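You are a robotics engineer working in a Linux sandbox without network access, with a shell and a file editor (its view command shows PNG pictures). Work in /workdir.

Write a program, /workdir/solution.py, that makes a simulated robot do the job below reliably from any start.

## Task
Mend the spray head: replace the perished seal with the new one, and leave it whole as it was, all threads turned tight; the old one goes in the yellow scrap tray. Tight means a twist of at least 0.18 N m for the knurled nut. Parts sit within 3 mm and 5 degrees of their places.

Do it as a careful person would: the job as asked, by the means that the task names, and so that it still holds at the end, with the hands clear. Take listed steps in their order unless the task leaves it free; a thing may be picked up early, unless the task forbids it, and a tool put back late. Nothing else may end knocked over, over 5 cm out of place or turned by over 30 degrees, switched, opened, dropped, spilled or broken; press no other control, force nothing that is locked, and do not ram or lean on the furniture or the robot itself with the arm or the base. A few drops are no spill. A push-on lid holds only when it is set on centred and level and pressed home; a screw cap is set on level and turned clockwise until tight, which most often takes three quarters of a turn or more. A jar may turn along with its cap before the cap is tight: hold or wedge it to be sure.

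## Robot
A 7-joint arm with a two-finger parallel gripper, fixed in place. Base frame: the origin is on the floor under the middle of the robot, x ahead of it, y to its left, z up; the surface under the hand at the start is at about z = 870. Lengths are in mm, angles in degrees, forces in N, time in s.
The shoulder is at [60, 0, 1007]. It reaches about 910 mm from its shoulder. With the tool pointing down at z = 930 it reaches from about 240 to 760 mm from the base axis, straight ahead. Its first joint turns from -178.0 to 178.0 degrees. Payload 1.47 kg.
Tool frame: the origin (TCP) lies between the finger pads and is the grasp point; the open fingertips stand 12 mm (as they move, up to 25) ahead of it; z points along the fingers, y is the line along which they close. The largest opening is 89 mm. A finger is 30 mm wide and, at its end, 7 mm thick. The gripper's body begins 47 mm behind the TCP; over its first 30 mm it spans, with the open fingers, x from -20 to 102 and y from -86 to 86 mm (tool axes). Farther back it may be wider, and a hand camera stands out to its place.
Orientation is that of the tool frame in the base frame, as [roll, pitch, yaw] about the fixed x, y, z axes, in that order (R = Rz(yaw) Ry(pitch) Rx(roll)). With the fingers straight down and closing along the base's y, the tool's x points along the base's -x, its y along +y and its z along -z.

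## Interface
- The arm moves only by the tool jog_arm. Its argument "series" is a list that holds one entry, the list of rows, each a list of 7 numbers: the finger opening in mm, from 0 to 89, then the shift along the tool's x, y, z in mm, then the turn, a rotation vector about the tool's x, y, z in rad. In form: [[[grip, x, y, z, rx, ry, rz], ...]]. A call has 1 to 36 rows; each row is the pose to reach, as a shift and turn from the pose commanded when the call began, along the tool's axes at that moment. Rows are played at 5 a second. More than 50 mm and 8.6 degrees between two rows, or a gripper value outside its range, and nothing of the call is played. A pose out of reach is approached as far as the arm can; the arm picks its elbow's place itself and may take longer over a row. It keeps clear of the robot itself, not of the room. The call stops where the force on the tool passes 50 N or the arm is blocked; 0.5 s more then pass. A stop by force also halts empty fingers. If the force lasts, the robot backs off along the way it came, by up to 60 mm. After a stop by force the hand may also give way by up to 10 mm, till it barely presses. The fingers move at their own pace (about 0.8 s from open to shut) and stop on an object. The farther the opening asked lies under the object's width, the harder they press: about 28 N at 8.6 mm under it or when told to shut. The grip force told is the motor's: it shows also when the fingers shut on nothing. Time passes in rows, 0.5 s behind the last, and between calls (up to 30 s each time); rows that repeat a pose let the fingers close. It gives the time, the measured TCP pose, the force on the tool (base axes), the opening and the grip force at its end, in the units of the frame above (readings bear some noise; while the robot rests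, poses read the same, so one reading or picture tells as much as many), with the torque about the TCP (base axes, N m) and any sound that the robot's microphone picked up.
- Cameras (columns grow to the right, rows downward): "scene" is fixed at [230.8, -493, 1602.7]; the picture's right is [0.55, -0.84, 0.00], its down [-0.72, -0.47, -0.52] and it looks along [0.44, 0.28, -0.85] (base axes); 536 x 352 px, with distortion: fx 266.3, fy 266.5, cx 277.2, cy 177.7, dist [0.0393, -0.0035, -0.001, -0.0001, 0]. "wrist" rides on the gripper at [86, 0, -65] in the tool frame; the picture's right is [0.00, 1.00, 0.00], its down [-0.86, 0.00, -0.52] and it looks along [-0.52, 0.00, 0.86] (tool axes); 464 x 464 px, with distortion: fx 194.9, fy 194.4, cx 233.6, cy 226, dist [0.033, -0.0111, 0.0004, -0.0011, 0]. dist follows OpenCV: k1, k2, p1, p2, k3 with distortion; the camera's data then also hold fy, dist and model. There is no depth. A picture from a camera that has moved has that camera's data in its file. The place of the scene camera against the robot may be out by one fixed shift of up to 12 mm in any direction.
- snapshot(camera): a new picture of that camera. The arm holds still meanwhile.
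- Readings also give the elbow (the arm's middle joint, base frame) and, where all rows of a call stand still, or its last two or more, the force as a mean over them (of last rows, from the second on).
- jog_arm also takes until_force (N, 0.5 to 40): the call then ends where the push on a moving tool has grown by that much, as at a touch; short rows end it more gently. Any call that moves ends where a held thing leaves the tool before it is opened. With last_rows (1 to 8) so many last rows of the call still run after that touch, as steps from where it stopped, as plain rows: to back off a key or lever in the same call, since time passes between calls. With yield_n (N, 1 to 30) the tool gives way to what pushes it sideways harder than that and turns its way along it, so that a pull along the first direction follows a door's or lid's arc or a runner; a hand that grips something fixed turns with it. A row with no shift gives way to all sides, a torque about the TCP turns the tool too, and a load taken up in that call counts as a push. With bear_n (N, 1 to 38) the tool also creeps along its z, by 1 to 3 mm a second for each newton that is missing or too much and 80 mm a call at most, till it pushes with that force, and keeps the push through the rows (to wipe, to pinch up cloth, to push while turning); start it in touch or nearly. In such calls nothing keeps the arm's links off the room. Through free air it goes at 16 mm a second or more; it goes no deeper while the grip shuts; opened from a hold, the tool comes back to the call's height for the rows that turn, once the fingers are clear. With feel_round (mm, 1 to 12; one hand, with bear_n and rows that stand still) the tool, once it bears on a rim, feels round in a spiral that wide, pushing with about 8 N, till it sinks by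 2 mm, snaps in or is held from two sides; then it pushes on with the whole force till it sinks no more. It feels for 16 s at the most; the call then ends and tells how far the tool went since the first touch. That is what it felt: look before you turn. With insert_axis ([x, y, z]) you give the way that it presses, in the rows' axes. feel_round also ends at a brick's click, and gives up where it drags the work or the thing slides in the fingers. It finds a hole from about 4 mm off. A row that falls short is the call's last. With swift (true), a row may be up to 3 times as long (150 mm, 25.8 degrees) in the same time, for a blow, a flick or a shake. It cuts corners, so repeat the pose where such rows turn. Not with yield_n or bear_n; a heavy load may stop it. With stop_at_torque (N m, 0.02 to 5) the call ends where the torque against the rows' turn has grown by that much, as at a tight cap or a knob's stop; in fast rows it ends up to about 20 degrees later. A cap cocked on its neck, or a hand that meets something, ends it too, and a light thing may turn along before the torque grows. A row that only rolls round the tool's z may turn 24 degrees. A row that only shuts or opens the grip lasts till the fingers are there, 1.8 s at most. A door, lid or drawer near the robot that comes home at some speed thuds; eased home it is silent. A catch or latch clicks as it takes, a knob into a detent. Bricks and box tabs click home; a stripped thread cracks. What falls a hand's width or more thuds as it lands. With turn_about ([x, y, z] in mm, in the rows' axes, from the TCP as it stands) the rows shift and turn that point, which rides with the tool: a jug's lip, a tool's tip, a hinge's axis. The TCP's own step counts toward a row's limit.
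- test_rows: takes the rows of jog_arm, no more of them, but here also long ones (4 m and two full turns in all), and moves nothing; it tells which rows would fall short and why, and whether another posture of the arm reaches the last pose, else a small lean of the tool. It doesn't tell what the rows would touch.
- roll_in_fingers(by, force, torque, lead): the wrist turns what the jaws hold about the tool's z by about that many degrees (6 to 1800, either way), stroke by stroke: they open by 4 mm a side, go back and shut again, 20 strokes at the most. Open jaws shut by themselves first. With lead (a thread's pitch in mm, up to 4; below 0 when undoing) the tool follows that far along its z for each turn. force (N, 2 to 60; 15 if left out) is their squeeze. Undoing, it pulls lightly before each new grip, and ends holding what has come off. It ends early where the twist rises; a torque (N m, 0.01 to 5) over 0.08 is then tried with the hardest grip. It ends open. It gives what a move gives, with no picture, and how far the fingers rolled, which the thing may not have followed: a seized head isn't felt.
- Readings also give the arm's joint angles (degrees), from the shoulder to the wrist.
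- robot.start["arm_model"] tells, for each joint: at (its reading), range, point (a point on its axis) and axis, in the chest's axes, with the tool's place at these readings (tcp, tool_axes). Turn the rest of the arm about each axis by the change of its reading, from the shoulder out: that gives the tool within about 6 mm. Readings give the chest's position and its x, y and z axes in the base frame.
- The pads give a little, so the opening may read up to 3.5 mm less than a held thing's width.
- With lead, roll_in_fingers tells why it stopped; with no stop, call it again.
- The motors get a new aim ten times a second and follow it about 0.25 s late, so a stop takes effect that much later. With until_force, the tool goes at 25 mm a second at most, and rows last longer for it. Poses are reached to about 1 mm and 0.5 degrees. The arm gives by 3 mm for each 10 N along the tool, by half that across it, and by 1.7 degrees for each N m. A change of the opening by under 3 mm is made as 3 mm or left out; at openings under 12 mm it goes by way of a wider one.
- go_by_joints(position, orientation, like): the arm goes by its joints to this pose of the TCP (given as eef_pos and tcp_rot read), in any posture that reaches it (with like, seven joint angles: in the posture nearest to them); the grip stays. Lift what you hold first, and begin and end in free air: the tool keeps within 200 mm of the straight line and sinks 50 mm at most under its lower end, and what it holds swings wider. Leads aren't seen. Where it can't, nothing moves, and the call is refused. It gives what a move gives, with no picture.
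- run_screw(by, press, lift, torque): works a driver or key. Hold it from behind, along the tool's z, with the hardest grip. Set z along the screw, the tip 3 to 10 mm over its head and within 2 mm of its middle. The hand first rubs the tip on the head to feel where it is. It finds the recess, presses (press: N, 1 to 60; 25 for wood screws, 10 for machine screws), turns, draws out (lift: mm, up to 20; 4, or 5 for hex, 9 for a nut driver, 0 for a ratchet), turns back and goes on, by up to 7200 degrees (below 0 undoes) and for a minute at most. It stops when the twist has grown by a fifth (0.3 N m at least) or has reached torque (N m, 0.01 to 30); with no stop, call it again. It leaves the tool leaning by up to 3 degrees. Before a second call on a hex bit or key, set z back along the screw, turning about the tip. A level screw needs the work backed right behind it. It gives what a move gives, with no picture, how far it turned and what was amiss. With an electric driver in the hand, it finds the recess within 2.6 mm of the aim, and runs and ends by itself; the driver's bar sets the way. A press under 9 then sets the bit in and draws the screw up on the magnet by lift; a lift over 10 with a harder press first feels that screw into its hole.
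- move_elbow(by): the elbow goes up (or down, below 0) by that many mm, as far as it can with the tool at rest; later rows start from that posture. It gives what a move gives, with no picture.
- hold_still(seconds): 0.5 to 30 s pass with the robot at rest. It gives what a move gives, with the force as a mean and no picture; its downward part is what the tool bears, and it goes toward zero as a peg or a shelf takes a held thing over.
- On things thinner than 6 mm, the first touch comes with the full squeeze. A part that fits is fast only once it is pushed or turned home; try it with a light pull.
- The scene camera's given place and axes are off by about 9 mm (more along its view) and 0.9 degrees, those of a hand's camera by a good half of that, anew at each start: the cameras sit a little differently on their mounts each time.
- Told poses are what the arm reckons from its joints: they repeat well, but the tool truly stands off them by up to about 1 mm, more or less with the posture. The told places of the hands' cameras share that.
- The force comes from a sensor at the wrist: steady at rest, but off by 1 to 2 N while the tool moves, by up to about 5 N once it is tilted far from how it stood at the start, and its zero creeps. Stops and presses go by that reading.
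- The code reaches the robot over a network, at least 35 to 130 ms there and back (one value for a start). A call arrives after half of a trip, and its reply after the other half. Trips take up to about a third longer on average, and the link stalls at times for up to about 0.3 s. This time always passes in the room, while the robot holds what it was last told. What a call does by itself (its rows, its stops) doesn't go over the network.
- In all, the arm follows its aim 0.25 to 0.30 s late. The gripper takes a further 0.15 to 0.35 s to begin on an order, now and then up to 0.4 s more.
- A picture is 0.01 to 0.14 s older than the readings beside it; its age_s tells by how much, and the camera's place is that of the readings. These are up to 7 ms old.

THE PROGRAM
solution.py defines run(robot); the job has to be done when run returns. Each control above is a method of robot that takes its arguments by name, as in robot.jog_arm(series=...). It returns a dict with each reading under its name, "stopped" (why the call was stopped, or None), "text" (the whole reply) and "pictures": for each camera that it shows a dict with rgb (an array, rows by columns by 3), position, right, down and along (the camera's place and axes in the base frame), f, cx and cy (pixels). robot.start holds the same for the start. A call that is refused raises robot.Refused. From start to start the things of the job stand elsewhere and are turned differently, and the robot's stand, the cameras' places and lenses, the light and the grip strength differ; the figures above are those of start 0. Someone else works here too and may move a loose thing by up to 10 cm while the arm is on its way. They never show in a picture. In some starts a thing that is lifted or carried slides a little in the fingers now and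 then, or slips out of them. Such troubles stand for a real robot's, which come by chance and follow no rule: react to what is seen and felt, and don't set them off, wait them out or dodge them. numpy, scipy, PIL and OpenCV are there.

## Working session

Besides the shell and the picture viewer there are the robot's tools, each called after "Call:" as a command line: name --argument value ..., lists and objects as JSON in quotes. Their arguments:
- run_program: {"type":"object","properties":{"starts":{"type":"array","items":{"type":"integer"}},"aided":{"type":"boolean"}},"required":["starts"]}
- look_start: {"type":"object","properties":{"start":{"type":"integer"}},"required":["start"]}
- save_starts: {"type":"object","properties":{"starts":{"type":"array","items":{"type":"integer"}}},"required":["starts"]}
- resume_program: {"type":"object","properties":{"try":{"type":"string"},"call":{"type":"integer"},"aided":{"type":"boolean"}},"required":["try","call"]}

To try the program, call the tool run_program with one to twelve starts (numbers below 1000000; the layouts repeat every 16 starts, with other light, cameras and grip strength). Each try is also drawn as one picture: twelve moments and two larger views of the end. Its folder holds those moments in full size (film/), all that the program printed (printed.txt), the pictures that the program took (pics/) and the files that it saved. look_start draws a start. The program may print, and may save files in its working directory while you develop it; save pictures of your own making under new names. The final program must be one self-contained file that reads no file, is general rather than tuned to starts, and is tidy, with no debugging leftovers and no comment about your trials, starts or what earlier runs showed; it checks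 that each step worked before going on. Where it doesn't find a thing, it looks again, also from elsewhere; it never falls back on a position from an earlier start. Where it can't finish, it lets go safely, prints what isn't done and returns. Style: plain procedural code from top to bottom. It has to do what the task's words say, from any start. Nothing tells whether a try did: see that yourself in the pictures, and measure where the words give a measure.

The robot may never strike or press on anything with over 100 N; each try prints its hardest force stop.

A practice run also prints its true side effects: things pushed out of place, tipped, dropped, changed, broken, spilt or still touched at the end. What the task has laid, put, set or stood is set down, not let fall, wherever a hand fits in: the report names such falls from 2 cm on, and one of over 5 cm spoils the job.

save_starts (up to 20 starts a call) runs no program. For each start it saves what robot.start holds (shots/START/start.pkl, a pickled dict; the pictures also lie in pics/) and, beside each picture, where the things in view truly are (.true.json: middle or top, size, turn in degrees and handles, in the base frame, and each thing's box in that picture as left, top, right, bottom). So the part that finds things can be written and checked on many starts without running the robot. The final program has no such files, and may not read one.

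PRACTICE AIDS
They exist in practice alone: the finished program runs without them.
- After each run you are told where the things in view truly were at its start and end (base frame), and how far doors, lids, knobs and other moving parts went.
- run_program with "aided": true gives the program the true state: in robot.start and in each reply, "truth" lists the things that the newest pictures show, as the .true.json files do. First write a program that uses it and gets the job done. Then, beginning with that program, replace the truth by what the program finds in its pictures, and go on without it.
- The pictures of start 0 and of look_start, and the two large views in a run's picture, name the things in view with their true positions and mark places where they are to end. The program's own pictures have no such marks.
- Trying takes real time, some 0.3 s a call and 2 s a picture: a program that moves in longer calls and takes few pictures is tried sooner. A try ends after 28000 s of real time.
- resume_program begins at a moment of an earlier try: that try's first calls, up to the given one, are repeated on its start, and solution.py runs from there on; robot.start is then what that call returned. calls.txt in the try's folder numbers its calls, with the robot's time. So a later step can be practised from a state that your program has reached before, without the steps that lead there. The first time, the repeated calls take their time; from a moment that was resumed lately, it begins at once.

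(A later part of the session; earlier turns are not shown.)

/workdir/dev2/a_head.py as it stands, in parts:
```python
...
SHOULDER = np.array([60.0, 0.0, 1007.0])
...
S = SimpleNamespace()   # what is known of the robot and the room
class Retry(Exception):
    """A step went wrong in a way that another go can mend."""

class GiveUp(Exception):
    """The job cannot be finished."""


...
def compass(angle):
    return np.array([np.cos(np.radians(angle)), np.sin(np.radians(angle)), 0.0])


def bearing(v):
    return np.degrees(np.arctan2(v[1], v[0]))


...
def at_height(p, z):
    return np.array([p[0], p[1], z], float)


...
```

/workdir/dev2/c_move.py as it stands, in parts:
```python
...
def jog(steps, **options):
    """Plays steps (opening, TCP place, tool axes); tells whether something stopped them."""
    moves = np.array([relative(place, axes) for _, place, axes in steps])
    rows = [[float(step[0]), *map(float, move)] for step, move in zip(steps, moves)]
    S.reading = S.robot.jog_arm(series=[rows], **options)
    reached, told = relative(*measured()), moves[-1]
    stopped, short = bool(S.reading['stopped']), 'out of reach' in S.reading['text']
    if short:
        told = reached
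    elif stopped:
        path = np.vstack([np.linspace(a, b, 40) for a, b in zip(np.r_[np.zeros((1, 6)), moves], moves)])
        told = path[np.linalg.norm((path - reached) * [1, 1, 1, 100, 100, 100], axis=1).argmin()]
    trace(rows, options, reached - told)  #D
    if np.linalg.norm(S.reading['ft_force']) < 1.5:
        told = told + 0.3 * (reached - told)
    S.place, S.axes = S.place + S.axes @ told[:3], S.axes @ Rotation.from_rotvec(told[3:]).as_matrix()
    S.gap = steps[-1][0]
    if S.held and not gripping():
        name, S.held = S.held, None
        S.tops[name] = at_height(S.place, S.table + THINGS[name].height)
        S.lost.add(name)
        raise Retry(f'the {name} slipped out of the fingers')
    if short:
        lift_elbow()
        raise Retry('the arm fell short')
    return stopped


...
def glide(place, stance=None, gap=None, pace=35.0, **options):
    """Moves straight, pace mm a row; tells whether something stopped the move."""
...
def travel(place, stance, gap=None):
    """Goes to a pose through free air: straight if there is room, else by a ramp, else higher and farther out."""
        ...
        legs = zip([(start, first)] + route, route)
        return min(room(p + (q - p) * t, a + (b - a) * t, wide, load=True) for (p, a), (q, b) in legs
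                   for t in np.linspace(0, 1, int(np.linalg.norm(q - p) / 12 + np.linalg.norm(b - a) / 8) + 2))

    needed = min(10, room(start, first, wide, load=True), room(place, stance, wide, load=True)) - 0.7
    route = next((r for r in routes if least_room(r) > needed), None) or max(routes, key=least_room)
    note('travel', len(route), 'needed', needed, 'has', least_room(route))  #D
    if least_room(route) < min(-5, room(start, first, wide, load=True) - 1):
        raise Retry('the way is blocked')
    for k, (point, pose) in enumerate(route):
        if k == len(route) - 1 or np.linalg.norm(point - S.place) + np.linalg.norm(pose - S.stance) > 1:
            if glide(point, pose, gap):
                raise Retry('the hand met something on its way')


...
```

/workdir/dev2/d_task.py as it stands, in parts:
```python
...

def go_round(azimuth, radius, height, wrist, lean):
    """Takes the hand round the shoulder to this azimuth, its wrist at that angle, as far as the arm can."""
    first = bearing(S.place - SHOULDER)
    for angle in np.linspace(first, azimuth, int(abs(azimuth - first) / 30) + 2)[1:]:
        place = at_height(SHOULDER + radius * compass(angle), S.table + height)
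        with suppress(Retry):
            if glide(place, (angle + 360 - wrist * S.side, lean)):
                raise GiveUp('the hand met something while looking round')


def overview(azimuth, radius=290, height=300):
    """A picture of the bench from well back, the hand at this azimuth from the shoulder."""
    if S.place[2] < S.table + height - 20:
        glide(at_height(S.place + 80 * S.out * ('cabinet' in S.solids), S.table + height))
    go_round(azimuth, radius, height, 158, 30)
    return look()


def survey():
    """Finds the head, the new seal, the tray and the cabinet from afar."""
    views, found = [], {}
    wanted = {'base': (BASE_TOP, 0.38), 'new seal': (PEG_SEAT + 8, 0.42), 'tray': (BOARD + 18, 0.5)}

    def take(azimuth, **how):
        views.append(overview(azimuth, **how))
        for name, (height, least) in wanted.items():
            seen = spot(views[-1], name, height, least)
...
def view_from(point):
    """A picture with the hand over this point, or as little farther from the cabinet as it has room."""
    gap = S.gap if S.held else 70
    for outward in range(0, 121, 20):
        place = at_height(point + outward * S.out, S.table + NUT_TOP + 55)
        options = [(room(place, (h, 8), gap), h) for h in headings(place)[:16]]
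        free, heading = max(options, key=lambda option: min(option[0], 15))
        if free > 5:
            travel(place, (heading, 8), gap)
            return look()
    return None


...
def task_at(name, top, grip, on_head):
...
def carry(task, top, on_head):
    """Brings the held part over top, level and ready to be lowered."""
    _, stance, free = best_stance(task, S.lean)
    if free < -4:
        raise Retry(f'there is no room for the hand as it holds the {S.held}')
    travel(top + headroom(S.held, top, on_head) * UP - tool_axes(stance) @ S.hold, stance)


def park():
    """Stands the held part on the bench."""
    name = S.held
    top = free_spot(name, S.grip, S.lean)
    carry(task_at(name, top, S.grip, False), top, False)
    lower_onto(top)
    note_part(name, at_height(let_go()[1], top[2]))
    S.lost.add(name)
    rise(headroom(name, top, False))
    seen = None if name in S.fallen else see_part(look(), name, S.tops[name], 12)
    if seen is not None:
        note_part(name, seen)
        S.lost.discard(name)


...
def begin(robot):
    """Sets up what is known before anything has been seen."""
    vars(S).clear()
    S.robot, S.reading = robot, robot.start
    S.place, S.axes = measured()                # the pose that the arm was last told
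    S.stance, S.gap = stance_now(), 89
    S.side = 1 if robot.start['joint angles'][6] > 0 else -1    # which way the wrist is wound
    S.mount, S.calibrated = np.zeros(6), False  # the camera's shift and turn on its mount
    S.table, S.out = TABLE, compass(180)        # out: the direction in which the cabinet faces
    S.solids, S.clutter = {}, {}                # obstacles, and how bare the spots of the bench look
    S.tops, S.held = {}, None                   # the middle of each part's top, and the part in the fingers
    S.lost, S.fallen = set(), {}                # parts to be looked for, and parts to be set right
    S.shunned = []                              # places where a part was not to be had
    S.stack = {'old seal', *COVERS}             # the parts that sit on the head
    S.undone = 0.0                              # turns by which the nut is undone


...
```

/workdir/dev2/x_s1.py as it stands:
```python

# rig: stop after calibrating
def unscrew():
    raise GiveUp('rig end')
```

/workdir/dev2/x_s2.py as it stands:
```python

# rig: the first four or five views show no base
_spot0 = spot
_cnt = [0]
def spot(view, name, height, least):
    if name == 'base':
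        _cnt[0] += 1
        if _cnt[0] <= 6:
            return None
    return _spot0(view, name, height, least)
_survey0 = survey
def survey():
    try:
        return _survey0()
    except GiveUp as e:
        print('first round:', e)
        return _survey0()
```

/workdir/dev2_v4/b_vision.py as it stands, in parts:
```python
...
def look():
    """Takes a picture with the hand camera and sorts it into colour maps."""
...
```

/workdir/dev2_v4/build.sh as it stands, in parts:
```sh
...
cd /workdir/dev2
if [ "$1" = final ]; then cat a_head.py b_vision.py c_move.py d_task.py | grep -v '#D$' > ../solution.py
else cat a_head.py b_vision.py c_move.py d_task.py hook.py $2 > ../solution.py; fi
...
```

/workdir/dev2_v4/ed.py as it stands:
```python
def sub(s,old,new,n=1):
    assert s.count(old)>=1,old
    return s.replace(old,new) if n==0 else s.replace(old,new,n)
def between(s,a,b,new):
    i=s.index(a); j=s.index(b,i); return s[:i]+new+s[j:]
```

View /workdir/view/a.png

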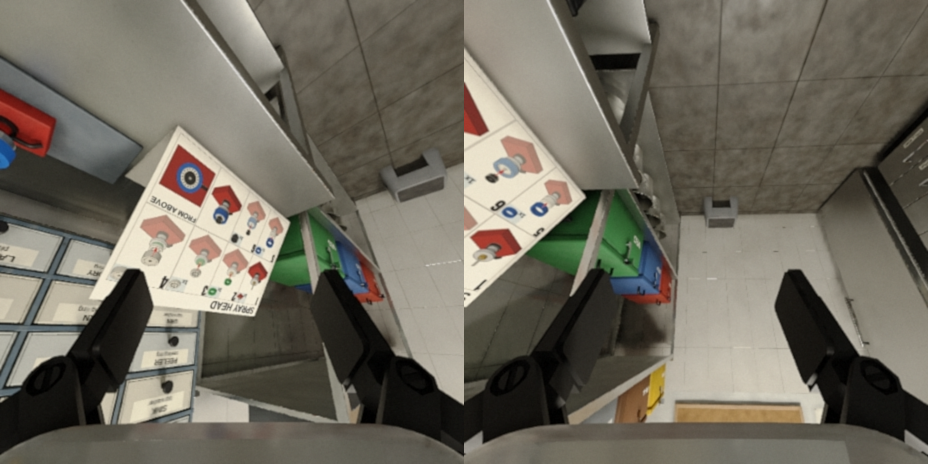

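Call:
run_program --starts '[400005,1003,32,13,21]' --aided true

```text
start 400005: the program ran to its end; ended at 134 s after 115 calls; force stops 0; side effects: none; picture: runs/039_start400005/film.png
truly, at the start (base frame, mm): spray head middle [432.0, -441.0, 926.0], turned -133.0 degrees; new seal middle [355.0, -550.0, 891.0], turned -135.0 degrees; spray plate middle [432.0, -441.0, 950.0], turned -133.0 degrees; guard ring middle [432.0, -441.0, 955.0], turned -133.0 degrees; knurled nut middle [433.0, -441.0, 968.0], turned -133.0 degrees; yellow scrap tray top [276.0, -580.0, 882.0], turned -135.0 degrees; peeler control knob drawer middle [608.0, -552.0, 1200.0], slid to 0.0 (shut 0.0, open 135.0); sink sealing ring drawer middle [608.0, -552.0, 1285.0], slid to -0.0 (shut 0.0, open 135.0); repair board middle [392.0, -463.0, 882.0], turned -135.0 degrees; urn lid knob drawer middle [608.0, -552.0, 1115.0], slid to 0.0 (shut 0.0, open 135.0); peeler hose tail drawer middle [481.0, -679.0, 1200.0], slid to 0.0 (shut 0.0, open 135.0); sink hose tail drawer middle [481.0, -679.0, 1285.0], slid to 0.0 (shut 0.0, open 135.0); urn control knob drawer middle [481.0, -679.0, 1115.0], slid to -0.0 (shut 0.0, open 135.0); laundry plug fuse drawer middle [608.0, -552.0, 1030.0], slid to -0.0 (shut 0.0, open 135.0); peeler plug fuse drawer middle [735.0, -424.0, 1200.0], slid to -0.0 (shut 0.0, open 135.0); sink tap aerator drawer middle [735.0, -424.0, 1285.0], slid to 0.0 (shut 0.0, open 135.0)
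truly, at the end (base frame, mm): spray head middle [433.0, -441.0, 926.0], turned -133.0 degrees; new seal middle [355.0, -550.0, 891.0], turned -135.0 degrees; spray plate middle [433.0, -441.0, 950.0], turned -133.0 degrees; guard ring middle [433.0, -441.0, 955.0], turned -133.0 degrees; knurled nut middle [433.0, -441.0, 968.0], turned -133.0 degrees; yellow scrap tray top [276.0, -580.0, 882.0], turned -135.0 degrees; repair board middle [392.0, -463.0, 882.0], turned -135.0 degrees; scrap tray middle [276.0, -580.0, 887.0], turned -135.0 degrees; laundry plug fuse drawer middle [608.0, -552.0, 1030.0], slid to -0.0 (shut 0.0, open 135.0); urn lid knob drawer middle [608.0, -552.0, 1115.0], slid to 0.0 (shut 0.0, open 135.0); laundry control knob drawer middle [481.0, -679.0, 1030.0], slid to 0.0 (shut 0.0, open 135.0); urn control knob drawer middle [481.0, -679.0, 1115.0], slid to -0.0 (shut 0.0, open 135.0); peeler control knob drawer middle [608.0, -552.0, 1200.0], slid to 0.0 (shut 0.0, open 135.0); peeler hose tail drawer middle [481.0, -679.0, 1200.0], slid to 0.0 (shut 0.0, open 135.0); steel parts dish middle [106.0, -601.0, 891.0], turned -135.0 degrees; laundry sealing ring drawer middle [735.0, -424.0, 1030.0], slid to 0.0 (shut 0.0, open 135.0)
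truly, parts that move: peeler control knob drawer slides from 0 (shut) to 135 (open) mm: 0 at the start, 0 to 0 on the way, 0 at the end; sink sealing ring drawer slides from 0 (shut) to 135 (open) mm: -0 at the start, -0 to -0 on the way, -0 at the end; urn lid knob drawer slides from 0 (shut) to 135 (open) mm: 0 at the start, 0 to 0 on the way, 0 at the end; peeler hose tail drawer slides from 0 (shut) to 135 (open) mm: 0 at the start, 0 to 0 on the way, 0 at the end; sink hose tail drawer slides from 0 (shut) to 135 (open) mm: 0 at the start, 0 to 0 on the way, 0 at the end; urn control knob drawer slides from 0 (shut) to 135 (open) mm: -0 at the start, -0 to -0 on the way, -0 at the end; laundry plug fuse drawer slides from 0 (shut) to 135 (open) mm: -0 at the start, -0 to -0 on the way, -0 at the end; peeler plug fuse drawer slides from 0 (shut) to 135 (open) mm: -0 at the start, -0 to -0 on the way, -0 at the end
first round: the spray head was not found
the arm fell short; trying again
the arm fell short; trying again
Stopped: rig end. Not done: scrap the old seal, fit the new seal, fit the disc, fit the plate, fit the ring, fit the nut, tighten the nut.
t 134.4 real 222 cpu 25

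start 1003: the program ran to its end; ended at 87 s after 64 calls; force stops 0; side effects: none; picture: runs/039_start1003/film.png
truly, at the start (base frame, mm): spray head middle [555.0, 65.0, 926.0], turned -107.0 degrees; new seal middle [590.0, -88.0, 891.0], turned -90.0 degrees; spray plate middle [555.0, 65.0, 950.0], turned -107.0 degrees; guard ring middle [555.0, 65.0, 955.0], turned -107.0 degrees; knurled nut middle [555.0, 65.0, 968.0], turned -107.0 degrees; yellow scrap tray top [555.0, -165.0, 882.0], turned -90.0 degrees; repair board middle [555.0, 0.0, 882.0], turned -90.0 degrees; scrap tray middle [555.0, -165.0, 887.0], turned -90.0 degrees; urn lid knob drawer middle [770.0, 90.0, 1115.0], slid to 0.0 (shut 0.0, open 135.0); peeler control knob drawer middle [770.0, 90.0, 1200.0], slid to 0.0 (shut 0.0, open 135.0); laundry plug fuse drawer middle [770.0, 90.0, 1030.0], slid to -0.0 (shut 0.0, open 135.0); urn control knob drawer middle [770.0, -90.0, 1115.0], slid to -0.0 (shut 0.0, open 135.0); sink sealing ring drawer middle [770.0, 90.0, 1285.0], slid to -0.0 (shut 0.0, open 135.0); peeler hose tail drawer middle [770.0, -90.0, 1200.0], slid to 0.0 (shut 0.0, open 135.0); spray head leaflet middle [449.0, 438.0, 1003.0], turned -98.0 degrees; laundry control knob drawer middle [770.0, -90.0, 1030.0], slid to 0.0 (shut 0.0, open 135.0)
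truly, at the end (base frame, mm): spray head middle [555.0, 65.0, 926.0], turned -107.0 degrees; new seal middle [590.0, -88.0, 891.0], turned -90.0 degrees; spray plate middle [555.0, 65.0, 950.0], turned -107.0 degrees; guard ring middle [555.0, 65.0, 955.0], turned -107.0 degrees; knurled nut middle [555.0, 65.0, 968.0], turned -107.0 degrees; yellow scrap tray top [555.0, -165.0, 882.0], turned -90.0 degrees; repair board middle [555.0, 0.0, 882.0], turned -90.0 degrees; scrap tray middle [555.0, -165.0, 887.0], turned -90.0 degrees; laundry plug fuse drawer middle [770.0, 90.0, 1030.0], slid to -0.0 (shut 0.0, open 135.0); urn lid knob drawer middle [770.0, 90.0, 1115.0], slid to 0.0 (shut 0.0, open 135.0); peeler control knob drawer middle [770.0, 90.0, 1200.0], slid to 0.0 (shut 0.0, open 135.0); laundry control knob drawer middle [770.0, -90.0, 1030.0], slid to 0.0 (shut 0.0, open 135.0); urn control knob drawer middle [770.0, -90.0, 1115.0], slid to -0.0 (shut 0.0, open 135.0); laundry sealing ring drawer middle [770.0, 270.0, 1030.0], slid to 0.0 (shut 0.0, open 135.0); peeler hose tail drawer middle [770.0, -90.0, 1200.0], slid to 0.0 (shut 0.0, open 135.0); urn sealing ring drawer middle [770.0, 270.0, 1115.0], slid to 0.0 (shut 0.0, open 135.0)
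truly, parts that move: urn lid knob drawer slides from 0 (shut) to 135 (open) mm: 0 at the start, 0 to 0 on the way, 0 at the end; peeler control knob drawer slides from 0 (shut) to 135 (open) mm: 0 at the start, 0 to 0 on the way, 0 at the end; laundry plug fuse drawer slides from 0 (shut) to 135 (open) mm: -0 at the start, -0 to -0 on the way, -0 at the end; urn control knob drawer slides from 0 (shut) to 135 (open) mm: -0 at the start, -0 to -0 on the way, -0 at the end; sink sealing ring drawer slides from 0 (shut) to 135 (open) mm: -0 at the start, -0 to -0 on the way, -0 at the end; peeler hose tail drawer slides from 0 (shut) to 135 (open) mm: 0 at the start, 0 to 0 on the way, 0 at the end; laundry control knob drawer slides from 0 (shut) to 135 (open) mm: 0 at the start, 0 to 0 on the way, 0 at the end; sink hose tail drawer slides from 0 (shut) to 135 (open) mm: 0 at the start, 0 to 0 on the way, 0 at the end
first round: the spray head was not found
Stopped: rig end. Not done: scrap the old seal, fit the new seal, fit the disc, fit the plate, fit the ring, fit the nut, tighten the nut.
t 86.8 real 138 cpu 16

start 32: the program ran to its end; ended at 100 s after 67 calls; force stops 0; side effects: none; picture: runs/039_start32/film.png
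truly, at the start (base frame, mm): spray head middle [678.0, -150.0, 926.0], turned -137.0 degrees; new seal middle [610.0, -247.0, 891.0], turned -137.0 degrees; spray plate middle [678.0, -150.0, 950.0], turned -137.0 degrees; guard ring middle [678.0, -150.0, 955.0], turned -137.0 degrees; knurled nut middle [678.0, -150.0, 968.0], turned -137.0 degrees; yellow scrap tray top [528.0, -180.0, 882.0], turned 89.0 degrees; peeler hose tail drawer middle [693.0, -325.0, 1200.0], slid to 0.0 (shut 0.0, open 135.0); sink hose tail drawer middle [693.0, -325.0, 1285.0], slid to 0.0 (shut 0.0, open 135.0); peeler table foot drawer middle [566.0, -453.0, 1200.0], slid to 0.0 (shut 0.0, open 135.0); scrap tray middle [528.0, -180.0, 887.0], turned 89.0 degrees; steel parts dish middle [318.0, -247.0, 891.0], turned -135.0 degrees; urn control knob drawer middle [693.0, -325.0, 1115.0], slid to -0.0 (shut 0.0, open 135.0); sink table foot drawer middle [566.0, -453.0, 1285.0], slid to 0.0 (shut 0.0, open 135.0); urn plug fuse drawer middle [566.0, -453.0, 1115.0], slid to 0.0 (shut 0.0, open 135.0); laundry control knob drawer middle [693.0, -325.0, 1030.0], slid to 0.0 (shut 0.0, open 135.0); laundry table foot drawer middle [566.0, -453.0, 1030.0], slid to 0.0 (shut 0.0, open 135.0)
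truly, at the end (base frame, mm): spray head middle [678.0, -150.0, 926.0], turned -137.0 degrees; new seal middle [610.0, -247.0, 891.0], turned -137.0 degrees; spray plate middle [678.0, -150.0, 950.0], turned -137.0 degrees; guard ring middle [678.0, -150.0, 955.0], turned -137.0 degrees; knurled nut middle [678.0, -150.0, 968.0], turned -137.0 degrees; yellow scrap tray top [528.0, -180.0, 882.0], turned 89.0 degrees; repair board middle [651.0, -161.0, 882.0], turned -137.0 degrees; scrap tray middle [528.0, -180.0, 887.0], turned 89.0 degrees; laundry plug fuse drawer middle [820.0, -198.0, 1030.0], slid to -0.0 (shut 0.0, open 135.0); urn lid knob drawer middle [820.0, -198.0, 1115.0], slid to 0.0 (shut 0.0, open 135.0); laundry control knob drawer middle [693.0, -325.0, 1030.0], slid to 0.0 (shut 0.0, open 135.0); urn control knob drawer middle [693.0, -325.0, 1115.0], slid to -0.0 (shut 0.0, open 135.0); peeler control knob drawer middle [820.0, -198.0, 1200.0], slid to 0.0 (shut 0.0, open 135.0); peeler hose tail drawer middle [693.0, -325.0, 1200.0], slid to 0.0 (shut 0.0, open 135.0); sink sealing ring drawer middle [820.0, -198.0, 1285.0], slid to -0.0 (shut 0.0, open 135.0); laundry sealing ring drawer middle [948.0, -71.0, 1030.0], slid to 0.0 (shut 0.0, open 135.0)
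truly, parts that move: peeler hose tail drawer slides from 0 (shut) to 135 (open) mm: 0 at the start, 0 to 0 on the way, 0 at the end; sink hose tail drawer slides from 0 (shut) to 135 (open) mm: 0 at the start, 0 to 0 on the way, 0 at the end; peeler table foot drawer slides from 0 (shut) to 135 (open) mm: 0 at the start, 0 to 0 on the way, 0 at the end; urn control knob drawer slides from 0 (shut) to 135 (open) mm: -0 at the start, -0 to -0 on the way, -0 at the end; sink table foot drawer slides from 0 (shut) to 135 (open) mm: 0 at the start, 0 to 0 on the way, 0 at the end; urn plug fuse drawer slides from 0 (shut) to 135 (open) mm: 0 at the start, 0 to 0 on the way, 0 at the end; laundry control knob drawer slides from 0 (shut) to 135 (open) mm: 0 at the start, 0 to 0 on the way, 0 at the end; laundry table foot drawer slides from 0 (shut) to 135 (open) mm: 0 at the start, 0 to 0 on the way, 0 at the end
first round: the spray head was not found
Stopped: rig end. Not done: scrap the old seal, fit the new seal, fit the disc, fit the plate, fit the ring, fit the nut, tighten the nut.
t 99.6 real 156 cpu 14

start 13: the program ran to its end; ended at 90 s after 62 calls; force stops 0; side effects: none; picture: runs/039_start13/film.png
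truly, at the start (base frame, mm): spray head middle [638.0, -234.0, 926.0], turned -128.0 degrees; new seal middle [567.0, -338.0, 891.0], turned -135.0 degrees; spray plate middle [638.0, -234.0, 950.0], turned -128.0 degrees; guard ring middle [638.0, -234.0, 955.0], turned -128.0 degrees; knurled nut middle [638.0, -234.0, 968.0], turned -128.0 degrees; yellow scrap tray top [488.0, -368.0, 882.0], turned -135.0 degrees
truly, at the end (base frame, mm): spray head middle [638.0, -234.0, 926.0], turned -128.0 degrees; new seal middle [567.0, -338.0, 891.0], turned -135.0 degrees; spray plate middle [638.0, -234.0, 950.0], turned -128.0 degrees; guard ring middle [638.0, -234.0, 955.0], turned -128.0 degrees; knurled nut middle [638.0, -234.0, 968.0], turned -128.0 degrees; yellow scrap tray top [488.0, -368.0, 882.0], turned -135.0 degrees; repair board middle [605.0, -251.0, 882.0], turned -135.0 degrees; scrap tray middle [488.0, -368.0, 887.0], turned -135.0 degrees; laundry plug fuse drawer middle [820.0, -339.0, 1030.0], slid to -0.0 (shut 0.0, open 135.0); urn lid knob drawer middle [820.0, -339.0, 1115.0], slid to 0.0 (shut 0.0, open 135.0); laundry control knob drawer middle [693.0, -467.0, 1030.0], slid to 0.0 (shut 0.0, open 135.0); urn control knob drawer middle [693.0, -467.0, 1115.0], slid to -0.0 (shut 0.0, open 135.0); peeler control knob drawer middle [820.0, -339.0, 1200.0], slid to 0.0 (shut 0.0, open 135.0); peeler hose tail drawer middle [693.0, -467.0, 1200.0], slid to 0.0 (shut 0.0, open 135.0); steel parts dish middle [318.0, -389.0, 891.0], turned -135.0 degrees; sink sealing ring drawer middle [820.0, -339.0, 1285.0], slid to -0.0 (shut 0.0, open 135.0)
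truly, parts that move: laundry plug fuse drawer slides from 0 (shut) to 135 (open) mm: -0 at the start, -0 to -0 on the way, -0 at the end; urn lid knob drawer slides from 0 (shut) to 135 (open) mm: 0 at the start, 0 to 0 on the way, 0 at the end; laundry control knob drawer slides from 0 (shut) to 135 (open) mm: 0 at the start, 0 to 0 on the way, 0 at the end; urn control knob drawer slides from 0 (shut) to 135 (open) mm: -0 at the start, -0 to -0 on the way, -0 at the end; peeler control knob drawer slides from 0 (shut) to 135 (open) mm: 0 at the start, 0 to 0 on the way, 0 at the end; peeler hose tail drawer slides from 0 (shut) to 135 (open) mm: 0 at the start, 0 to 0 on the way, 0 at the end; laundry sealing ring drawer slides from 0 (shut) to 135 (open) mm: 0 at the start, 0 to 0 on the way, 0 at the end; urn sealing ring drawer slides from 0 (shut) to 135 (open) mm: 0 at the start, 0 to 0 on the way, 0 at the end
first round: the spray head was not found
Stopped: rig end. Not done: scrap the old seal, fit the new seal, fit the disc, fit the plate, fit the ring, fit the nut, tighten the nut.
t 89.7 real 145 cpu 17

start 21: the program ran to its end; ended at 113 s after 72 calls; force stops 0; side effects: none; picture: runs/039_start21/film.png
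truly, at the start (base frame, mm): spray head middle [432.0, -441.0, 926.0], turned -133.0 degrees; new seal middle [355.0, -550.0, 891.0], turned -135.0 degrees; spray plate middle [432.0, -441.0, 950.0], turned -133.0 degrees; guard ring middle [432.0, -441.0, 955.0], turned -133.0 degrees; knurled nut middle [433.0, -441.0, 968.0], turned -133.0 degrees; yellow scrap tray top [276.0, -580.0, 882.0], turned -135.0 degrees; steel parts dish middle [106.0, -601.0, 891.0], turned -135.0 degrees; scrap tray middle [276.0, -580.0, 887.0], turned -135.0 degrees; repair board middle [392.0, -463.0, 882.0], turned -135.0 degrees
truly, at the end (base frame, mm): spray head middle [433.0, -441.0, 926.0], turned -133.0 degrees; new seal middle [355.0, -550.0, 891.0], turned -135.0 degrees; spray plate middle [432.0, -441.0, 950.0], turned -133.0 degrees; guard ring middle [432.0, -441.0, 955.0], turned -133.0 degrees; knurled nut middle [433.0, -441.0, 968.0], turned -133.0 degrees; yellow scrap tray top [276.0, -580.0, 882.0], turned -135.0 degrees; repair board middle [392.0, -463.0, 882.0], turned -135.0 degrees; scrap tray middle [276.0, -580.0, 887.0], turned -135.0 degrees; laundry plug fuse drawer middle [608.0, -552.0, 1030.0], slid to -0.0 (shut 0.0, open 135.0); urn lid knob drawer middle [608.0, -552.0, 1115.0], slid to 0.0 (shut 0.0, open 135.0); laundry control knob drawer middle [481.0, -679.0, 1030.0], slid to 0.0 (shut 0.0, open 135.0); peeler control knob drawer middle [608.0, -552.0, 1200.0], slid to 0.0 (shut 0.0, open 135.0); urn control knob drawer middle [481.0, -679.0, 1115.0], slid to -0.0 (shut 0.0, open 135.0); peeler hose tail drawer middle [481.0, -679.0, 1200.0], slid to 0.0 (shut 0.0, open 135.0); laundry sealing ring drawer middle [735.0, -424.0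, 1030.0], slid to 0.0 (shut 0.0, open 135.0); sink sealing ring drawer middle [608.0, -552.0, 1285.0], slid to -0.0 (shut 0.0, open 135.0)
truly, parts that move: peeler control knob drawer slides from 0 (shut) to 135 (open) mm: 0 at the start, 0 to 0 on the way, 0 at the end; laundry plug fuse drawer slides from 0 (shut) to 135 (open) mm: -0 at the start, -0 to -0 on the way, -0 at the end; urn lid knob drawer slides from 0 (shut) to 135 (open) mm: 0 at the start, 0 to 0 on the way, 0 at the end; laundry control knob drawer slides from 0 (shut) to 135 (open) mm: 0 at the start, 0 to 0 on the way, 0 at the end; urn control knob drawer slides from 0 (shut) to 135 (open) mm: -0 at the start, -0 to -0 on the way, -0 at the end; peeler hose tail drawer slides from 0 (shut) to 135 (open) mm: 0 at the start, 0 to 0 on the way, 0 at the end; laundry sealing ring drawer slides from 0 (shut) to 135 (open) mm: 0 at the start, 0 to 0 on the way, 0 at the end; urn sealing ring drawer slides from 0 (shut) to 135 (open) mm: 0 at the start, 0 to 0 on the way, 0 at the end
first round: the spray head was not found
Stopped: rig end. Not done: scrap the old seal, fit the new seal, fit the disc, fit the plate, fit the ring, fit the nut, tighten the nut.
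t 113.3 real 174 cpu 22
```

```bash
cd /workdir; for s in 400005 1003 32 13 21; do echo -n "$s: "; grep -c "out of reach" runs/039_start$s/log.txt; done; grep -E "^  #|>>>|=====" runs/039_start400005/log.txt | sed -E "s/ e \[[^]]*\] \[[^]]*\] F \[[^]]*\] T [^ ]* g [^ ]* [^ ]*//; s/'out of reach, approached as far as the arm can'//; s/ +/ /g" | cut -c1-150 | awk 'NR<=14 || /=====|>>>/ || NR>62' | head -52
```

```text
400005: 33
1003: 3
32: 5
13: 3
21: 5
===== survey after call 0
 #1 2.1 7 g89 [332.5, -99.5, 1169.5] J [-10, -57, -11, 136, 1, 72, 160] 
 #3 3.5 3 g89 [349.0, 0.6, 1170.1] J [1, -56, -6, 136, 8, 73, 154] 
 #4 4.6 3 g89 [332.4, 99.3, 1170.3] J [12, -56, -2, 136, 14, 74, 148] 
 #6 6.2 4 g89 [347.6, -34.9, 1169.9] J [-2, -56, -8, 136, 5, 73, 156] 
 #7 7.5 4 g89 [302.1, -159.2, 1170.2] J [-19, -58, -13, 136, -2, 73, 163] 
 #8 8.7 4 g89 [236.7, -221.9, 1170.8] J [-21, -63, -18, 136, -15, 75, 175] {: "row 3 (row 3: the arm would meet the robot's body; short by 10.0 mm and
 #9 9.6 1 g89 [236.9, -221.2, 1169.9] J [-21, -63, -18, 136, -15, 75, 175] {: 'row 1'}
 #11 11.4 4 g89 [325.8, -115.3, 1169.1] J [-16, -57, -9, 136, 3, 73, 158] 
 #12 12.8 4 g89 [348.7, 22.5, 1171.3] J [-2, -56, -3, 136, 12, 74, 149] 
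 #13 14.1 4 g89 [305.1, 155.2, 1170.7] J [14, -55, 3, 135, 21, 77, 141] 
 #14 15.5 4 g89 [204.6, 251.3, 1170.7] J [28, -56, 8, 134, 29, 81, 132] 
 #16 17.1 4 g89 [302.7, 159.0, 1170.2] J [14, -55, 3, 135, 21, 77, 141] 
 #17 18.6 4 g89 [348.5, 33.1, 1169.6] J [0, -56, -3, 136, 13, 74, 148] 
>>> first round: the spray head was not found
>>> the arm fell short; trying again
 #76 80.4 1 g89 [241.2, -225.7, 1169.8] J [-20, -62, -19, 136, -15, 75, 175] {: 'row 1'}
>>> the arm fell short; trying again
 #77 81.6 3 g89 [295.7, -168.5, 1169.4] J [-19, -59, -13, 136, -4, 72, 165] 
 #78 82.8 3 g89 [332.5, -99.0, 1170.2] J [-14, -56, -8, 136, 4, 73, 157] 
 #80 84.6 3 g89 [349.7, 0.7, 1169.9] J [-4, -56, -4, 136, 11, 74, 150] 
 #81 85.9 3 g89 [332.6, 99.1, 1170.1] J [8, -55, 0, 135, 17, 75, 145] 
 #83 87.8 4 g89 [348.1, -34.2, 1169.8] J [-6, -56, -6, 136, 8, 73, 153] 
 #84 89.1 4 g89 [301.9, -159.7, 1169.7] J [-19, -58, -12, 136, -2, 73, 162] 
 #85 90.3 4 g89 [236.9, -220.8, 1170.0] J [-21, -63, -19, 136, -14, 76, 175] {: "row 3 (row 3: the arm would meet the robot's body; short by 11.0 mm a
 #86 91.2 1 g89 [237.3, -220.5, 1169.9] J [-21, -63, -18, 136, -14, 76, 175] {: 'row 1'}
 #88 92.9 1 g89 [237.3, -220.4, 1169.9] J [-21, -63, -18, 136, -14, 76, 175] {: 'row 1'}
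 #89 94.2 4 g89 [316.0, -136.6, 1169.9] J [-19, -57, -10, 136, 1, 72, 160] 
 #91 96.1 4 g89 [239.3, -226.2, 1170.1] J [-21, -62, -19, 135, -15, 75, 175] {: "row 4 (row 4: the arm would meet the robot's body; short by 4.0 mm an
 #92 97.0 1 g89 [239.8, -225.7, 1169.8] J [-21, -62, -19, 136, -15, 75, 175] {: 'row 1'}
 #93 97.8 4 g89 [238.7, -226.4, 1170.0] J [-21, -62, -19, 136, -15, 75, 175] {: "row 1 (row 1: the arm would meet the robot's body; short by 30.0 mm a
 #94 98.7 1 g89 [238.6, -226.4, 1170.1] J [-21, -62, -19, 136, -15, 75, 175] {: 'row 1'}
 #96 100.5 2 g89 [271.2, -254.5, 1190.2] J [-21, -52, -20, 128, -11, 72, 171] 
===== pick_side after call 97
===== calibrate after call 97
 #98 110.2 6 g76 [337.0, -348.9, 1040.0] J [-35, -28, -18, 141, 0, 36, 163] 
 #99 111.0 1 g76 [337.1, -348.5, 1039.8] J [-35, -28, -18, 141, 0, 36, 163] {: 'row 1'}
 #101 112.8 3 g76 [377.5, -396.2, 1020.3] J [-33, -3, -19, 115, 3, 56, 163] 
 #103 115.2 6 g76 [370.7, -421.4, 1020.5] J [-36, 4, -23, 105, 14, 66, 112] 
 #105 117.5 5 g76 [378.8, -443.0, 1020.0] J [-41, 16, -21, 90, 18, 78, 74] 
 #107 118.9 1 g76 [378.8, -442.9, 1020.0] J [-41, 16, -21, 90, 18, 78, 74] {: 'row 1'}
 #108 123.3 11 g0 [432.3, -441.0, 1017.7] J [-27, 22, -29, 82, 11, 78, 160] 
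 #109 125.3 7 g0 u3 [432.5, -440.9, 1005.1] J [-27, 22, -29, 84, 11, 76, 159] 
 #110 127.6 15 g0 u3 [432.4, -441.1, 1001.1] J [-27, 22, -29, 85, 11, 76, 159] stopped in row 9: the force on the tool changed by as much as was aske 
 #111 128.6 2 g0 [432.5, -440.8, 1016.7] J [-27, 22, -29, 83, 11, 78, 159] 
 #112 129.9 1 g44 [431.8, -441.2, 1017.3] J [-27, 22, -29, 83, 11, 78, 159] 
===== unscrew after call 113
>>> Stopped: rig end. Not done: scrap the old seal, fit the new seal, fit the disc, fit the plate, fit the ring, fit the nut, tighten the nut.
 #114 133.0 1 g44 u8 [431.5, -441.0, 1021.9] J [-27, 22, -29, 82, 11, 79, 159] 
 #115 134.4 4 g44 [354.5, -362.8, 1058.6] J [-21, -3, -30, 105, -1, 78, 166] 
>>> t 134.4 real 222 cpu 25
```

```bash
cd /workdir; for r in 036_start405 036_start403 036_start415 039_start21 039_start13; do echo $r; sed -n '1,/===== calibrate/p' runs/$r/log.txt | grep -E "^  #" | sed -E "s/^  (#[0-9]+) [^[]*(\[[^]]*\]) e \[[^]]*\] \[[^]]*\] F \[[^]]*\] T [^ ]* g [^ ]* [^ ]*/\1 \2/; s/'out of reach, approached as far as the arm can'//; s/ +/ /g" | cut -c1-120 | if [[ $r == 039* ]]; then grep -E "\{"; else head -7; fi; done
```

```text
036_start405
#1 [331.8, -99.9, 1169.6] J [-82, -62, 18, 132, 45, 96, 116] 
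#3 [332.3, 99.3, 1169.8] J [-76, -73, 21, 128, 59, 121, 100] 
#5 [204.3, -251.4, 1169.0] J [-113, -60, 16, 132, 40, 91, 121] 
#7 [205.1, -250.8, 1169.1] J [-88, -56, 7, 134, 27, 80, 135] {: 'row 1'}
#8 [316.9, -135.4, 1169.5] J [-82, -60, 16, 132, 41, 92, 120] 
#10 [129.7, -281.6, 1169.3] J [-104, -56, 7, 134, 27, 80, 135] 
#12 [130.1, -281.2, 1189.0] J [-104, -54, 6, 130, 26, 82, 136] 
036_start403
#1 [332.1, -98.8, 1169.9] J [-83, -62, 18, 132, 46, 97, 116] 
#3 [332.4, -99.1, 1169.6] J [-83, -62, 18, 132, 45, 97, 116] {: 'row 1'}
#4 [337.7, -84.9, 1169.7] J [-81, -62, 19, 132, 46, 98, 115] 
#6 [182.5, -263.4, 1170.8] J [-104, -57, 11, 133, 33, 84, 128] 
#8 [317.3, -207.1, 1190.1] J [-93, -52, 20, 125, 41, 88, 124] 
036_start415
#1 [333.1, -99.1, 1169.6] J [-81, -62, 18, 132, 44, 96, 117] 
#3 [332.7, -99.5, 1170.4] J [-81, -61, 18, 132, 44, 96, 117] {: 'row 1'}
#4 [349.7, -4.8, 1169.6] J [-80, -67, 21, 130, 52, 108, 108] 
#6 [250.4, -218.5, 1170.1] J [-103, -60, 16, 132, 41, 92, 120] 
#8 [364.0, -127.0, 1190.6] J [-91, -57, 24, 124, 49, 96, 116] 
#10 [327.6, -112.1, 1170.0] J [-93, -48, 35, 110, 27, 110, 115] 
#11 [328.4, -112.4, 1169.6] J [-46, -33, 14, 112, 8, 100, -21] 
039_start21
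#31 [148.2, 275.5, 1170.3] J [-70, -86, 12, 123, 70, 160, 77] {: "row 1 (row 1: the arm would meet the robot's body; sho
#32 [148.4, 275.5, 1170.3] J [-70, -86, 12, 123, 70, 160, 77] {: 'row 1'}
#46 [205.0, -250.3, 1170.1] J [-97, -57, 10, 134, 32, 83, 130] {: 'row 1'}
039_start13
#37 [332.8, -98.9, 1170.1] J [18, -57, -10, 134, -32, 84, -130] {: 'row 1'}
```

```bash
cd /workdir/dev2; python3 - <<'E'
from ed import *
s=open('d_task.py').read()
s=between(s,'def go_round(','def survey(','''def go_round(azimuth, radius, height, wrist, lean):
    """Takes the hand round the shoulder to this azimuth; farther out if the elbow has no room behind it."""
    for outward in (0, 60, 100):
        first = bearing(S.place - SHOULDER)
        angles = np.linspace(first, azimuth, int(abs(azimuth - first) / 30) + 2)
        with suppress(NoWay):
            for angle in angles if outward else angles[1:]:
                place = at_height(SHOULDER + (radius + outward) * compass(angle), S.table + height)
                if glide(place, (angle + 360 - wrist * S.side, lean)):
                    raise GiveUp('the hand met something while looking round')
            return


def overview(azimuth, radius=290, height=300):
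    """A picture of the bench from well back, the hand at this azimuth from the shoulder."""
    if S.place[2] < S.table + 280:
        with suppress(NoWay):
            glide(at_height(S.place + 80 * S.out * ('cabinet' in S.solids), S.table + 300))
    go_round(azimuth, radius, height, 158, 30)
    return look()


''')
s=sub(s,'''        if free > 5:
            travel(place, (heading, 8), gap)
            return look()
''','''        if free > 5:
            with suppress(NoWay):
                travel(place, (heading, 8), gap)
                return look()
''')
s=sub(s,'''    carry(task_at(name, top, S.grip, False), top, False)
''','''    try:
        carry(task_at(name, top, S.grip, False), top, False)
    except NoWay:
        S.shunned.append(top)
        raise
''')
s=sub(s,"# places where a part was not to be had","# places where a part was not to be had or put")
open('d_task.py','w').write(s)
s=open('c_move.py').read()
s=sub(s,"raise Retry('the arm fell short')","raise NoWay('the arm fell short')")
s=sub(s,"raise Retry('the way is blocked')","raise NoWay('the way is blocked')")
open('c_move.py','w').write(s)
s=open('a_head.py').read()
s=sub(s,'''class GiveUp(''','''class NoWay(Retry):
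    """The hand cannot get to where it is asked."""


class GiveUp(''')
open('a_head.py','w').write(s)
E
./build.sh dev "x_s1.py"
```

```text
1571 ../solution.py
```

Call:
run_program --starts '[400005]' --aided true

```text
start 400005: the program ran to its end; ended at 62 s after 42 calls; force stops 0; side effects: none; picture: runs/040_start400005/film.png
truly, at the start (base frame, mm): spray head middle [432.0, -441.0, 926.0], turned -133.0 degrees; new seal middle [355.0, -550.0, 891.0], turned -135.0 degrees; spray plate middle [432.0, -441.0, 950.0], turned -133.0 degrees; guard ring middle [432.0, -441.0, 955.0], turned -133.0 degrees; knurled nut middle [433.0, -441.0, 968.0], turned -133.0 degrees; yellow scrap tray top [276.0, -580.0, 882.0], turned -135.0 degrees; peeler control knob drawer middle [608.0, -552.0, 1200.0], slid to 0.0 (shut 0.0, open 135.0); sink sealing ring drawer middle [608.0, -552.0, 1285.0], slid to -0.0 (shut 0.0, open 135.0); repair board middle [392.0, -463.0, 882.0], turned -135.0 degrees; urn lid knob drawer middle [608.0, -552.0, 1115.0], slid to 0.0 (shut 0.0, open 135.0); peeler hose tail drawer middle [481.0, -679.0, 1200.0], slid to 0.0 (shut 0.0, open 135.0); sink hose tail drawer middle [481.0, -679.0, 1285.0], slid to 0.0 (shut 0.0, open 135.0); urn control knob drawer middle [481.0, -679.0, 1115.0], slid to -0.0 (shut 0.0, open 135.0); laundry plug fuse drawer middle [608.0, -552.0, 1030.0], slid to -0.0 (shut 0.0, open 135.0); peeler plug fuse drawer middle [735.0, -424.0, 1200.0], slid to -0.0 (shut 0.0, open 135.0); sink tap aerator drawer middle [735.0, -424.0, 1285.0], slid to 0.0 (shut 0.0, open 135.0)
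truly, at the end (base frame, mm): spray head middle [433.0, -441.0, 926.0], turned -133.0 degrees; new seal middle [355.0, -550.0, 891.0], turned -135.0 degrees; spray plate middle [433.0, -441.0, 950.0], turned -133.0 degrees; guard ring middle [433.0, -441.0, 955.0], turned -133.0 degrees; knurled nut middle [433.0, -441.0, 968.0], turned -133.0 degrees; yellow scrap tray top [276.0, -580.0, 882.0], turned -135.0 degrees; repair board middle [392.0, -463.0, 882.0], turned -135.0 degrees; scrap tray middle [276.0, -580.0, 887.0], turned -135.0 degrees; laundry plug fuse drawer middle [608.0, -552.0, 1030.0], slid to -0.0 (shut 0.0, open 135.0); urn lid knob drawer middle [608.0, -552.0, 1115.0], slid to 0.0 (shut 0.0, open 135.0); laundry control knob drawer middle [481.0, -679.0, 1030.0], slid to 0.0 (shut 0.0, open 135.0); urn control knob drawer middle [481.0, -679.0, 1115.0], slid to -0.0 (shut 0.0, open 135.0); peeler control knob drawer middle [608.0, -552.0, 1200.0], slid to 0.0 (shut 0.0, open 135.0); peeler hose tail drawer middle [481.0, -679.0, 1200.0], slid to 0.0 (shut 0.0, open 135.0); steel parts dish middle [106.0, -601.0, 891.0], turned -135.0 degrees; laundry sealing ring drawer middle [735.0, -424.0, 1030.0], slid to 0.0 (shut 0.0, open 135.0)
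truly, parts that move: peeler control knob drawer slides from 0 (shut) to 135 (open) mm: 0 at the start, 0 to 0 on the way, 0 at the end; sink sealing ring drawer slides from 0 (shut) to 135 (open) mm: -0 at the start, -0 to -0 on the way, -0 at the end; urn lid knob drawer slides from 0 (shut) to 135 (open) mm: 0 at the start, 0 to 0 on the way, 0 at the end; peeler hose tail drawer slides from 0 (shut) to 135 (open) mm: 0 at the start, 0 to 0 on the way, 0 at the end; sink hose tail drawer slides from 0 (shut) to 135 (open) mm: 0 at the start, 0 to 0 on the way, 0 at the end; urn control knob drawer slides from 0 (shut) to 135 (open) mm: -0 at the start, -0 to -0 on the way, -0 at the end; laundry plug fuse drawer slides from 0 (shut) to 135 (open) mm: -0 at the start, -0 to -0 on the way, -0 at the end; peeler plug fuse drawer slides from 0 (shut) to 135 (open) mm: -0 at the start, -0 to -0 on the way, -0 at the end
Stopped: rig end. Not done: scrap the old seal, fit the new seal, fit the disc, fit the plate, fit the ring, fit the nut, tighten the nut.
t 62.1 real 111 cpu 19
```

```bash
cd /workdir; grep -E "^  #|>>>|=====|^cabinet" runs/040_start400005/log.txt | sed -E "s/^  (#[0-9]+) [^[]*(\[[^]]*\]) e \[[^]]*\] \[[^]]*\] F \[[^]]*\] T [^ ]* g [^ ]* [^ ]*/\1 \2/; s/'out of reach, approached as far as the arm can'//; s/ +/ /g" | cut -c1-110 | sed -n '5,32p'
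```

```text
#6 [348.1, -33.8, 1169.7] J [-3, -56, -8, 136, 6, 73, 156] 
#7 [301.8, -159.8, 1169.8] J [-19, -58, -12, 136, -2, 72, 163] 
#8 [236.6, -222.1, 1170.1] J [-21, -63, -19, 136, -15, 76, 175] {: "row 3 (row 3: the arm would meet the robot
#9 [236.7, -222.0, 1170.0] J [-21, -63, -19, 136, -15, 76, 175] {: 'row 1'}
#10 [277.3, -273.8, 1169.6] J [-23, -50, -22, 131, -11, 67, 170] 
#11 [238.8, -300.6, 1170.2] J [-23, -52, -25, 130, -17, 68, 175] {: "row 2 (row 2: the arm would meet the robo
#12 [239.0, -300.6, 1170.2] J [-23, -52, -25, 130, -17, 68, 175] {: 'row 1'}
#13 [258.6, -335.8, 1170.3] J [-27, -42, -25, 126, -11, 63, 169] 
#14 [255.6, -337.0, 1169.7] J [-30, -42, -24, 127, -10, 63, 167] 
#16 [255.4, -337.1, 1170.1] J [-56, -37, -7, 127, 9, 63, 152] {: 'row 1'}
#17 [268.8, -200.9, 1168.9] J [-85, -58, 12, 134, 34, 85, 128] 
#18 [316.2, -136.7, 1169.4] J [-83, -60, 16, 133, 42, 92, 120] 
#20 [237.0, -229.9, 1169.9] J [-94, -58, 12, 133, 35, 86, 127] 
#21 [128.9, -281.3, 1170.4] J [-106, -56, 8, 134, 28, 81, 134] 
#23 [271.7, -253.1, 1189.8] J [-94, -50, 16, 126, 36, 83, 128] 
cabinet 134.76 24.44 head n 96.0 seal n 74.78
===== pick_side after call 24
===== calibrate after call 24
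#25 [337.0, -349.4, 1039.9] J [-99, -34, 38, 138, 45, 48, 130] 
#26 [336.4, -349.7, 1040.1] J [-79, -28, 21, 140, 31, 42, 140] {: 'row 1'}
#28 [376.8, -397.1, 1021.0] J [-86, -3, 32, 114, 6, 57, 160] 
#30 [369.2, -421.8, 1020.4] J [-86, 5, 28, 105, 9, 65, 116] 
#32 [379.8, -446.3, 1019.4] J [-84, 18, 29, 88, 3, 78, 80] 
#34 [379.8, -446.3, 1019.7] J [-84, 18, 29, 88, 3, 78, 80] {: 'row 1'}
cabinet 135.18 25.33 head n 96.0 seal n 77.45
#35 [431.9, -440.6, 1017.2] J [-66, 21, 20, 83, -7, 77, 171] 
#36 [432.2, -441.0, 1005.2] J [-68, 21, 23, 85, -8, 75, 171] 
#37 [432.2, -440.9, 1001.2] J [-68, 22, 23, 85, -8, 76, 171] stopped in row 8: the force on the tool changed b
```

Call:
save_starts --starts '[2005,2021,2037,2053,2069,2085,2003,2019,2035,2051,2067,2006,2022,2038,2015,2031,2047,2007,2023,2039]'

```text
shots/2005: start.pkl, pics/000_scene.true.json, pics/000_wrist.true.json
shots/2021: start.pkl, pics/000_scene.true.json, pics/000_wrist.true.json
shots/2037: start.pkl, pics/000_scene.true.json, pics/000_wrist.true.json
shots/2053: start.pkl, pics/000_scene.true.json, pics/000_wrist.true.json
shots/2069: start.pkl, pics/000_scene.true.json, pics/000_wrist.true.json
shots/2085: start.pkl, pics/000_scene.true.json, pics/000_wrist.true.json
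shots/2003: start.pkl, pics/000_scene.true.json, pics/000_wrist.true.json
shots/2019: start.pkl, pics/000_scene.true.json, pics/000_wrist.true.json
shots/2035: start.pkl, pics/000_scene.true.json, pics/000_wrist.true.json
shots/2051: start.pkl, pics/000_scene.true.json, pics/000_wrist.true.json
shots/2067: start.pkl, pics/000_scene.true.json, pics/000_wrist.true.json
shots/2006: start.pkl, pics/000_scene.true.json, pics/000_wrist.true.json
shots/2022: start.pkl, pics/000_scene.true.json, pics/000_wrist.true.json
shots/2038: start.pkl, pics/000_scene.true.json, pics/000_wrist.true.json
shots/2015: start.pkl, pics/000_scene.true.json, pics/000_wrist.true.json
shots/2031: start.pkl, pics/000_scene.true.json, pics/000_wrist.true.json
shots/2047: start.pkl, pics/000_scene.true.json, pics/000_wrist.true.json
shots/2007: start.pkl, pics/000_scene.true.json, pics/000_wrist.true.json
shots/2023: start.pkl, pics/000_scene.true.json, pics/000_wrist.true.json
shots/2039: start.pkl, pics/000_scene.true.json, pics/000_wrist.true.json
```

Call:
save_starts --starts '[2000,2016,2032,2002,2018,2034,2011,2027,2043,2014,2030,2046,2012,2028,2008,2024,2009,2010,2013,2004]'

```text
shots/2000: start.pkl, pics/000_scene.true.json, pics/000_wrist.true.json
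shots/2016: start.pkl, pics/000_scene.true.json, pics/000_wrist.true.json
shots/2032: start.pkl, pics/000_scene.true.json, pics/000_wrist.true.json
shots/2002: start.pkl, pics/000_scene.true.json, pics/000_wrist.true.json
shots/2018: start.pkl, pics/000_scene.true.json, pics/000_wrist.true.json
shots/2034: start.pkl, pics/000_scene.true.json, pics/000_wrist.true.json
shots/2011: start.pkl, pics/000_scene.true.json, pics/000_wrist.true.json
shots/2027: start.pkl, pics/000_scene.true.json, pics/000_wrist.true.json
shots/2043: start.pkl, pics/000_scene.true.json, pics/000_wrist.true.json
shots/2014: start.pkl, pics/000_scene.true.json, pics/000_wrist.true.json
shots/2030: start.pkl, pics/000_scene.true.json, pics/000_wrist.true.json
shots/2046: start.pkl, pics/000_scene.true.json, pics/000_wrist.true.json
shots/2012: start.pkl, pics/000_scene.true.json, pics/000_wrist.true.json
shots/2028: start.pkl, pics/000_scene.true.json, pics/000_wrist.true.json
shots/2008: start.pkl, pics/000_scene.true.json, pics/000_wrist.true.json
shots/2024: start.pkl, pics/000_scene.true.json, pics/000_wrist.true.json
shots/2009: start.pkl, pics/000_scene.true.json, pics/000_wrist.true.json
shots/2010: start.pkl, pics/000_scene.true.json, pics/000_wrist.true.json
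shots/2013: start.pkl, pics/000_scene.true.json, pics/000_wrist.true.json
shots/2004: start.pkl, pics/000_scene.true.json, pics/000_wrist.true.json
```

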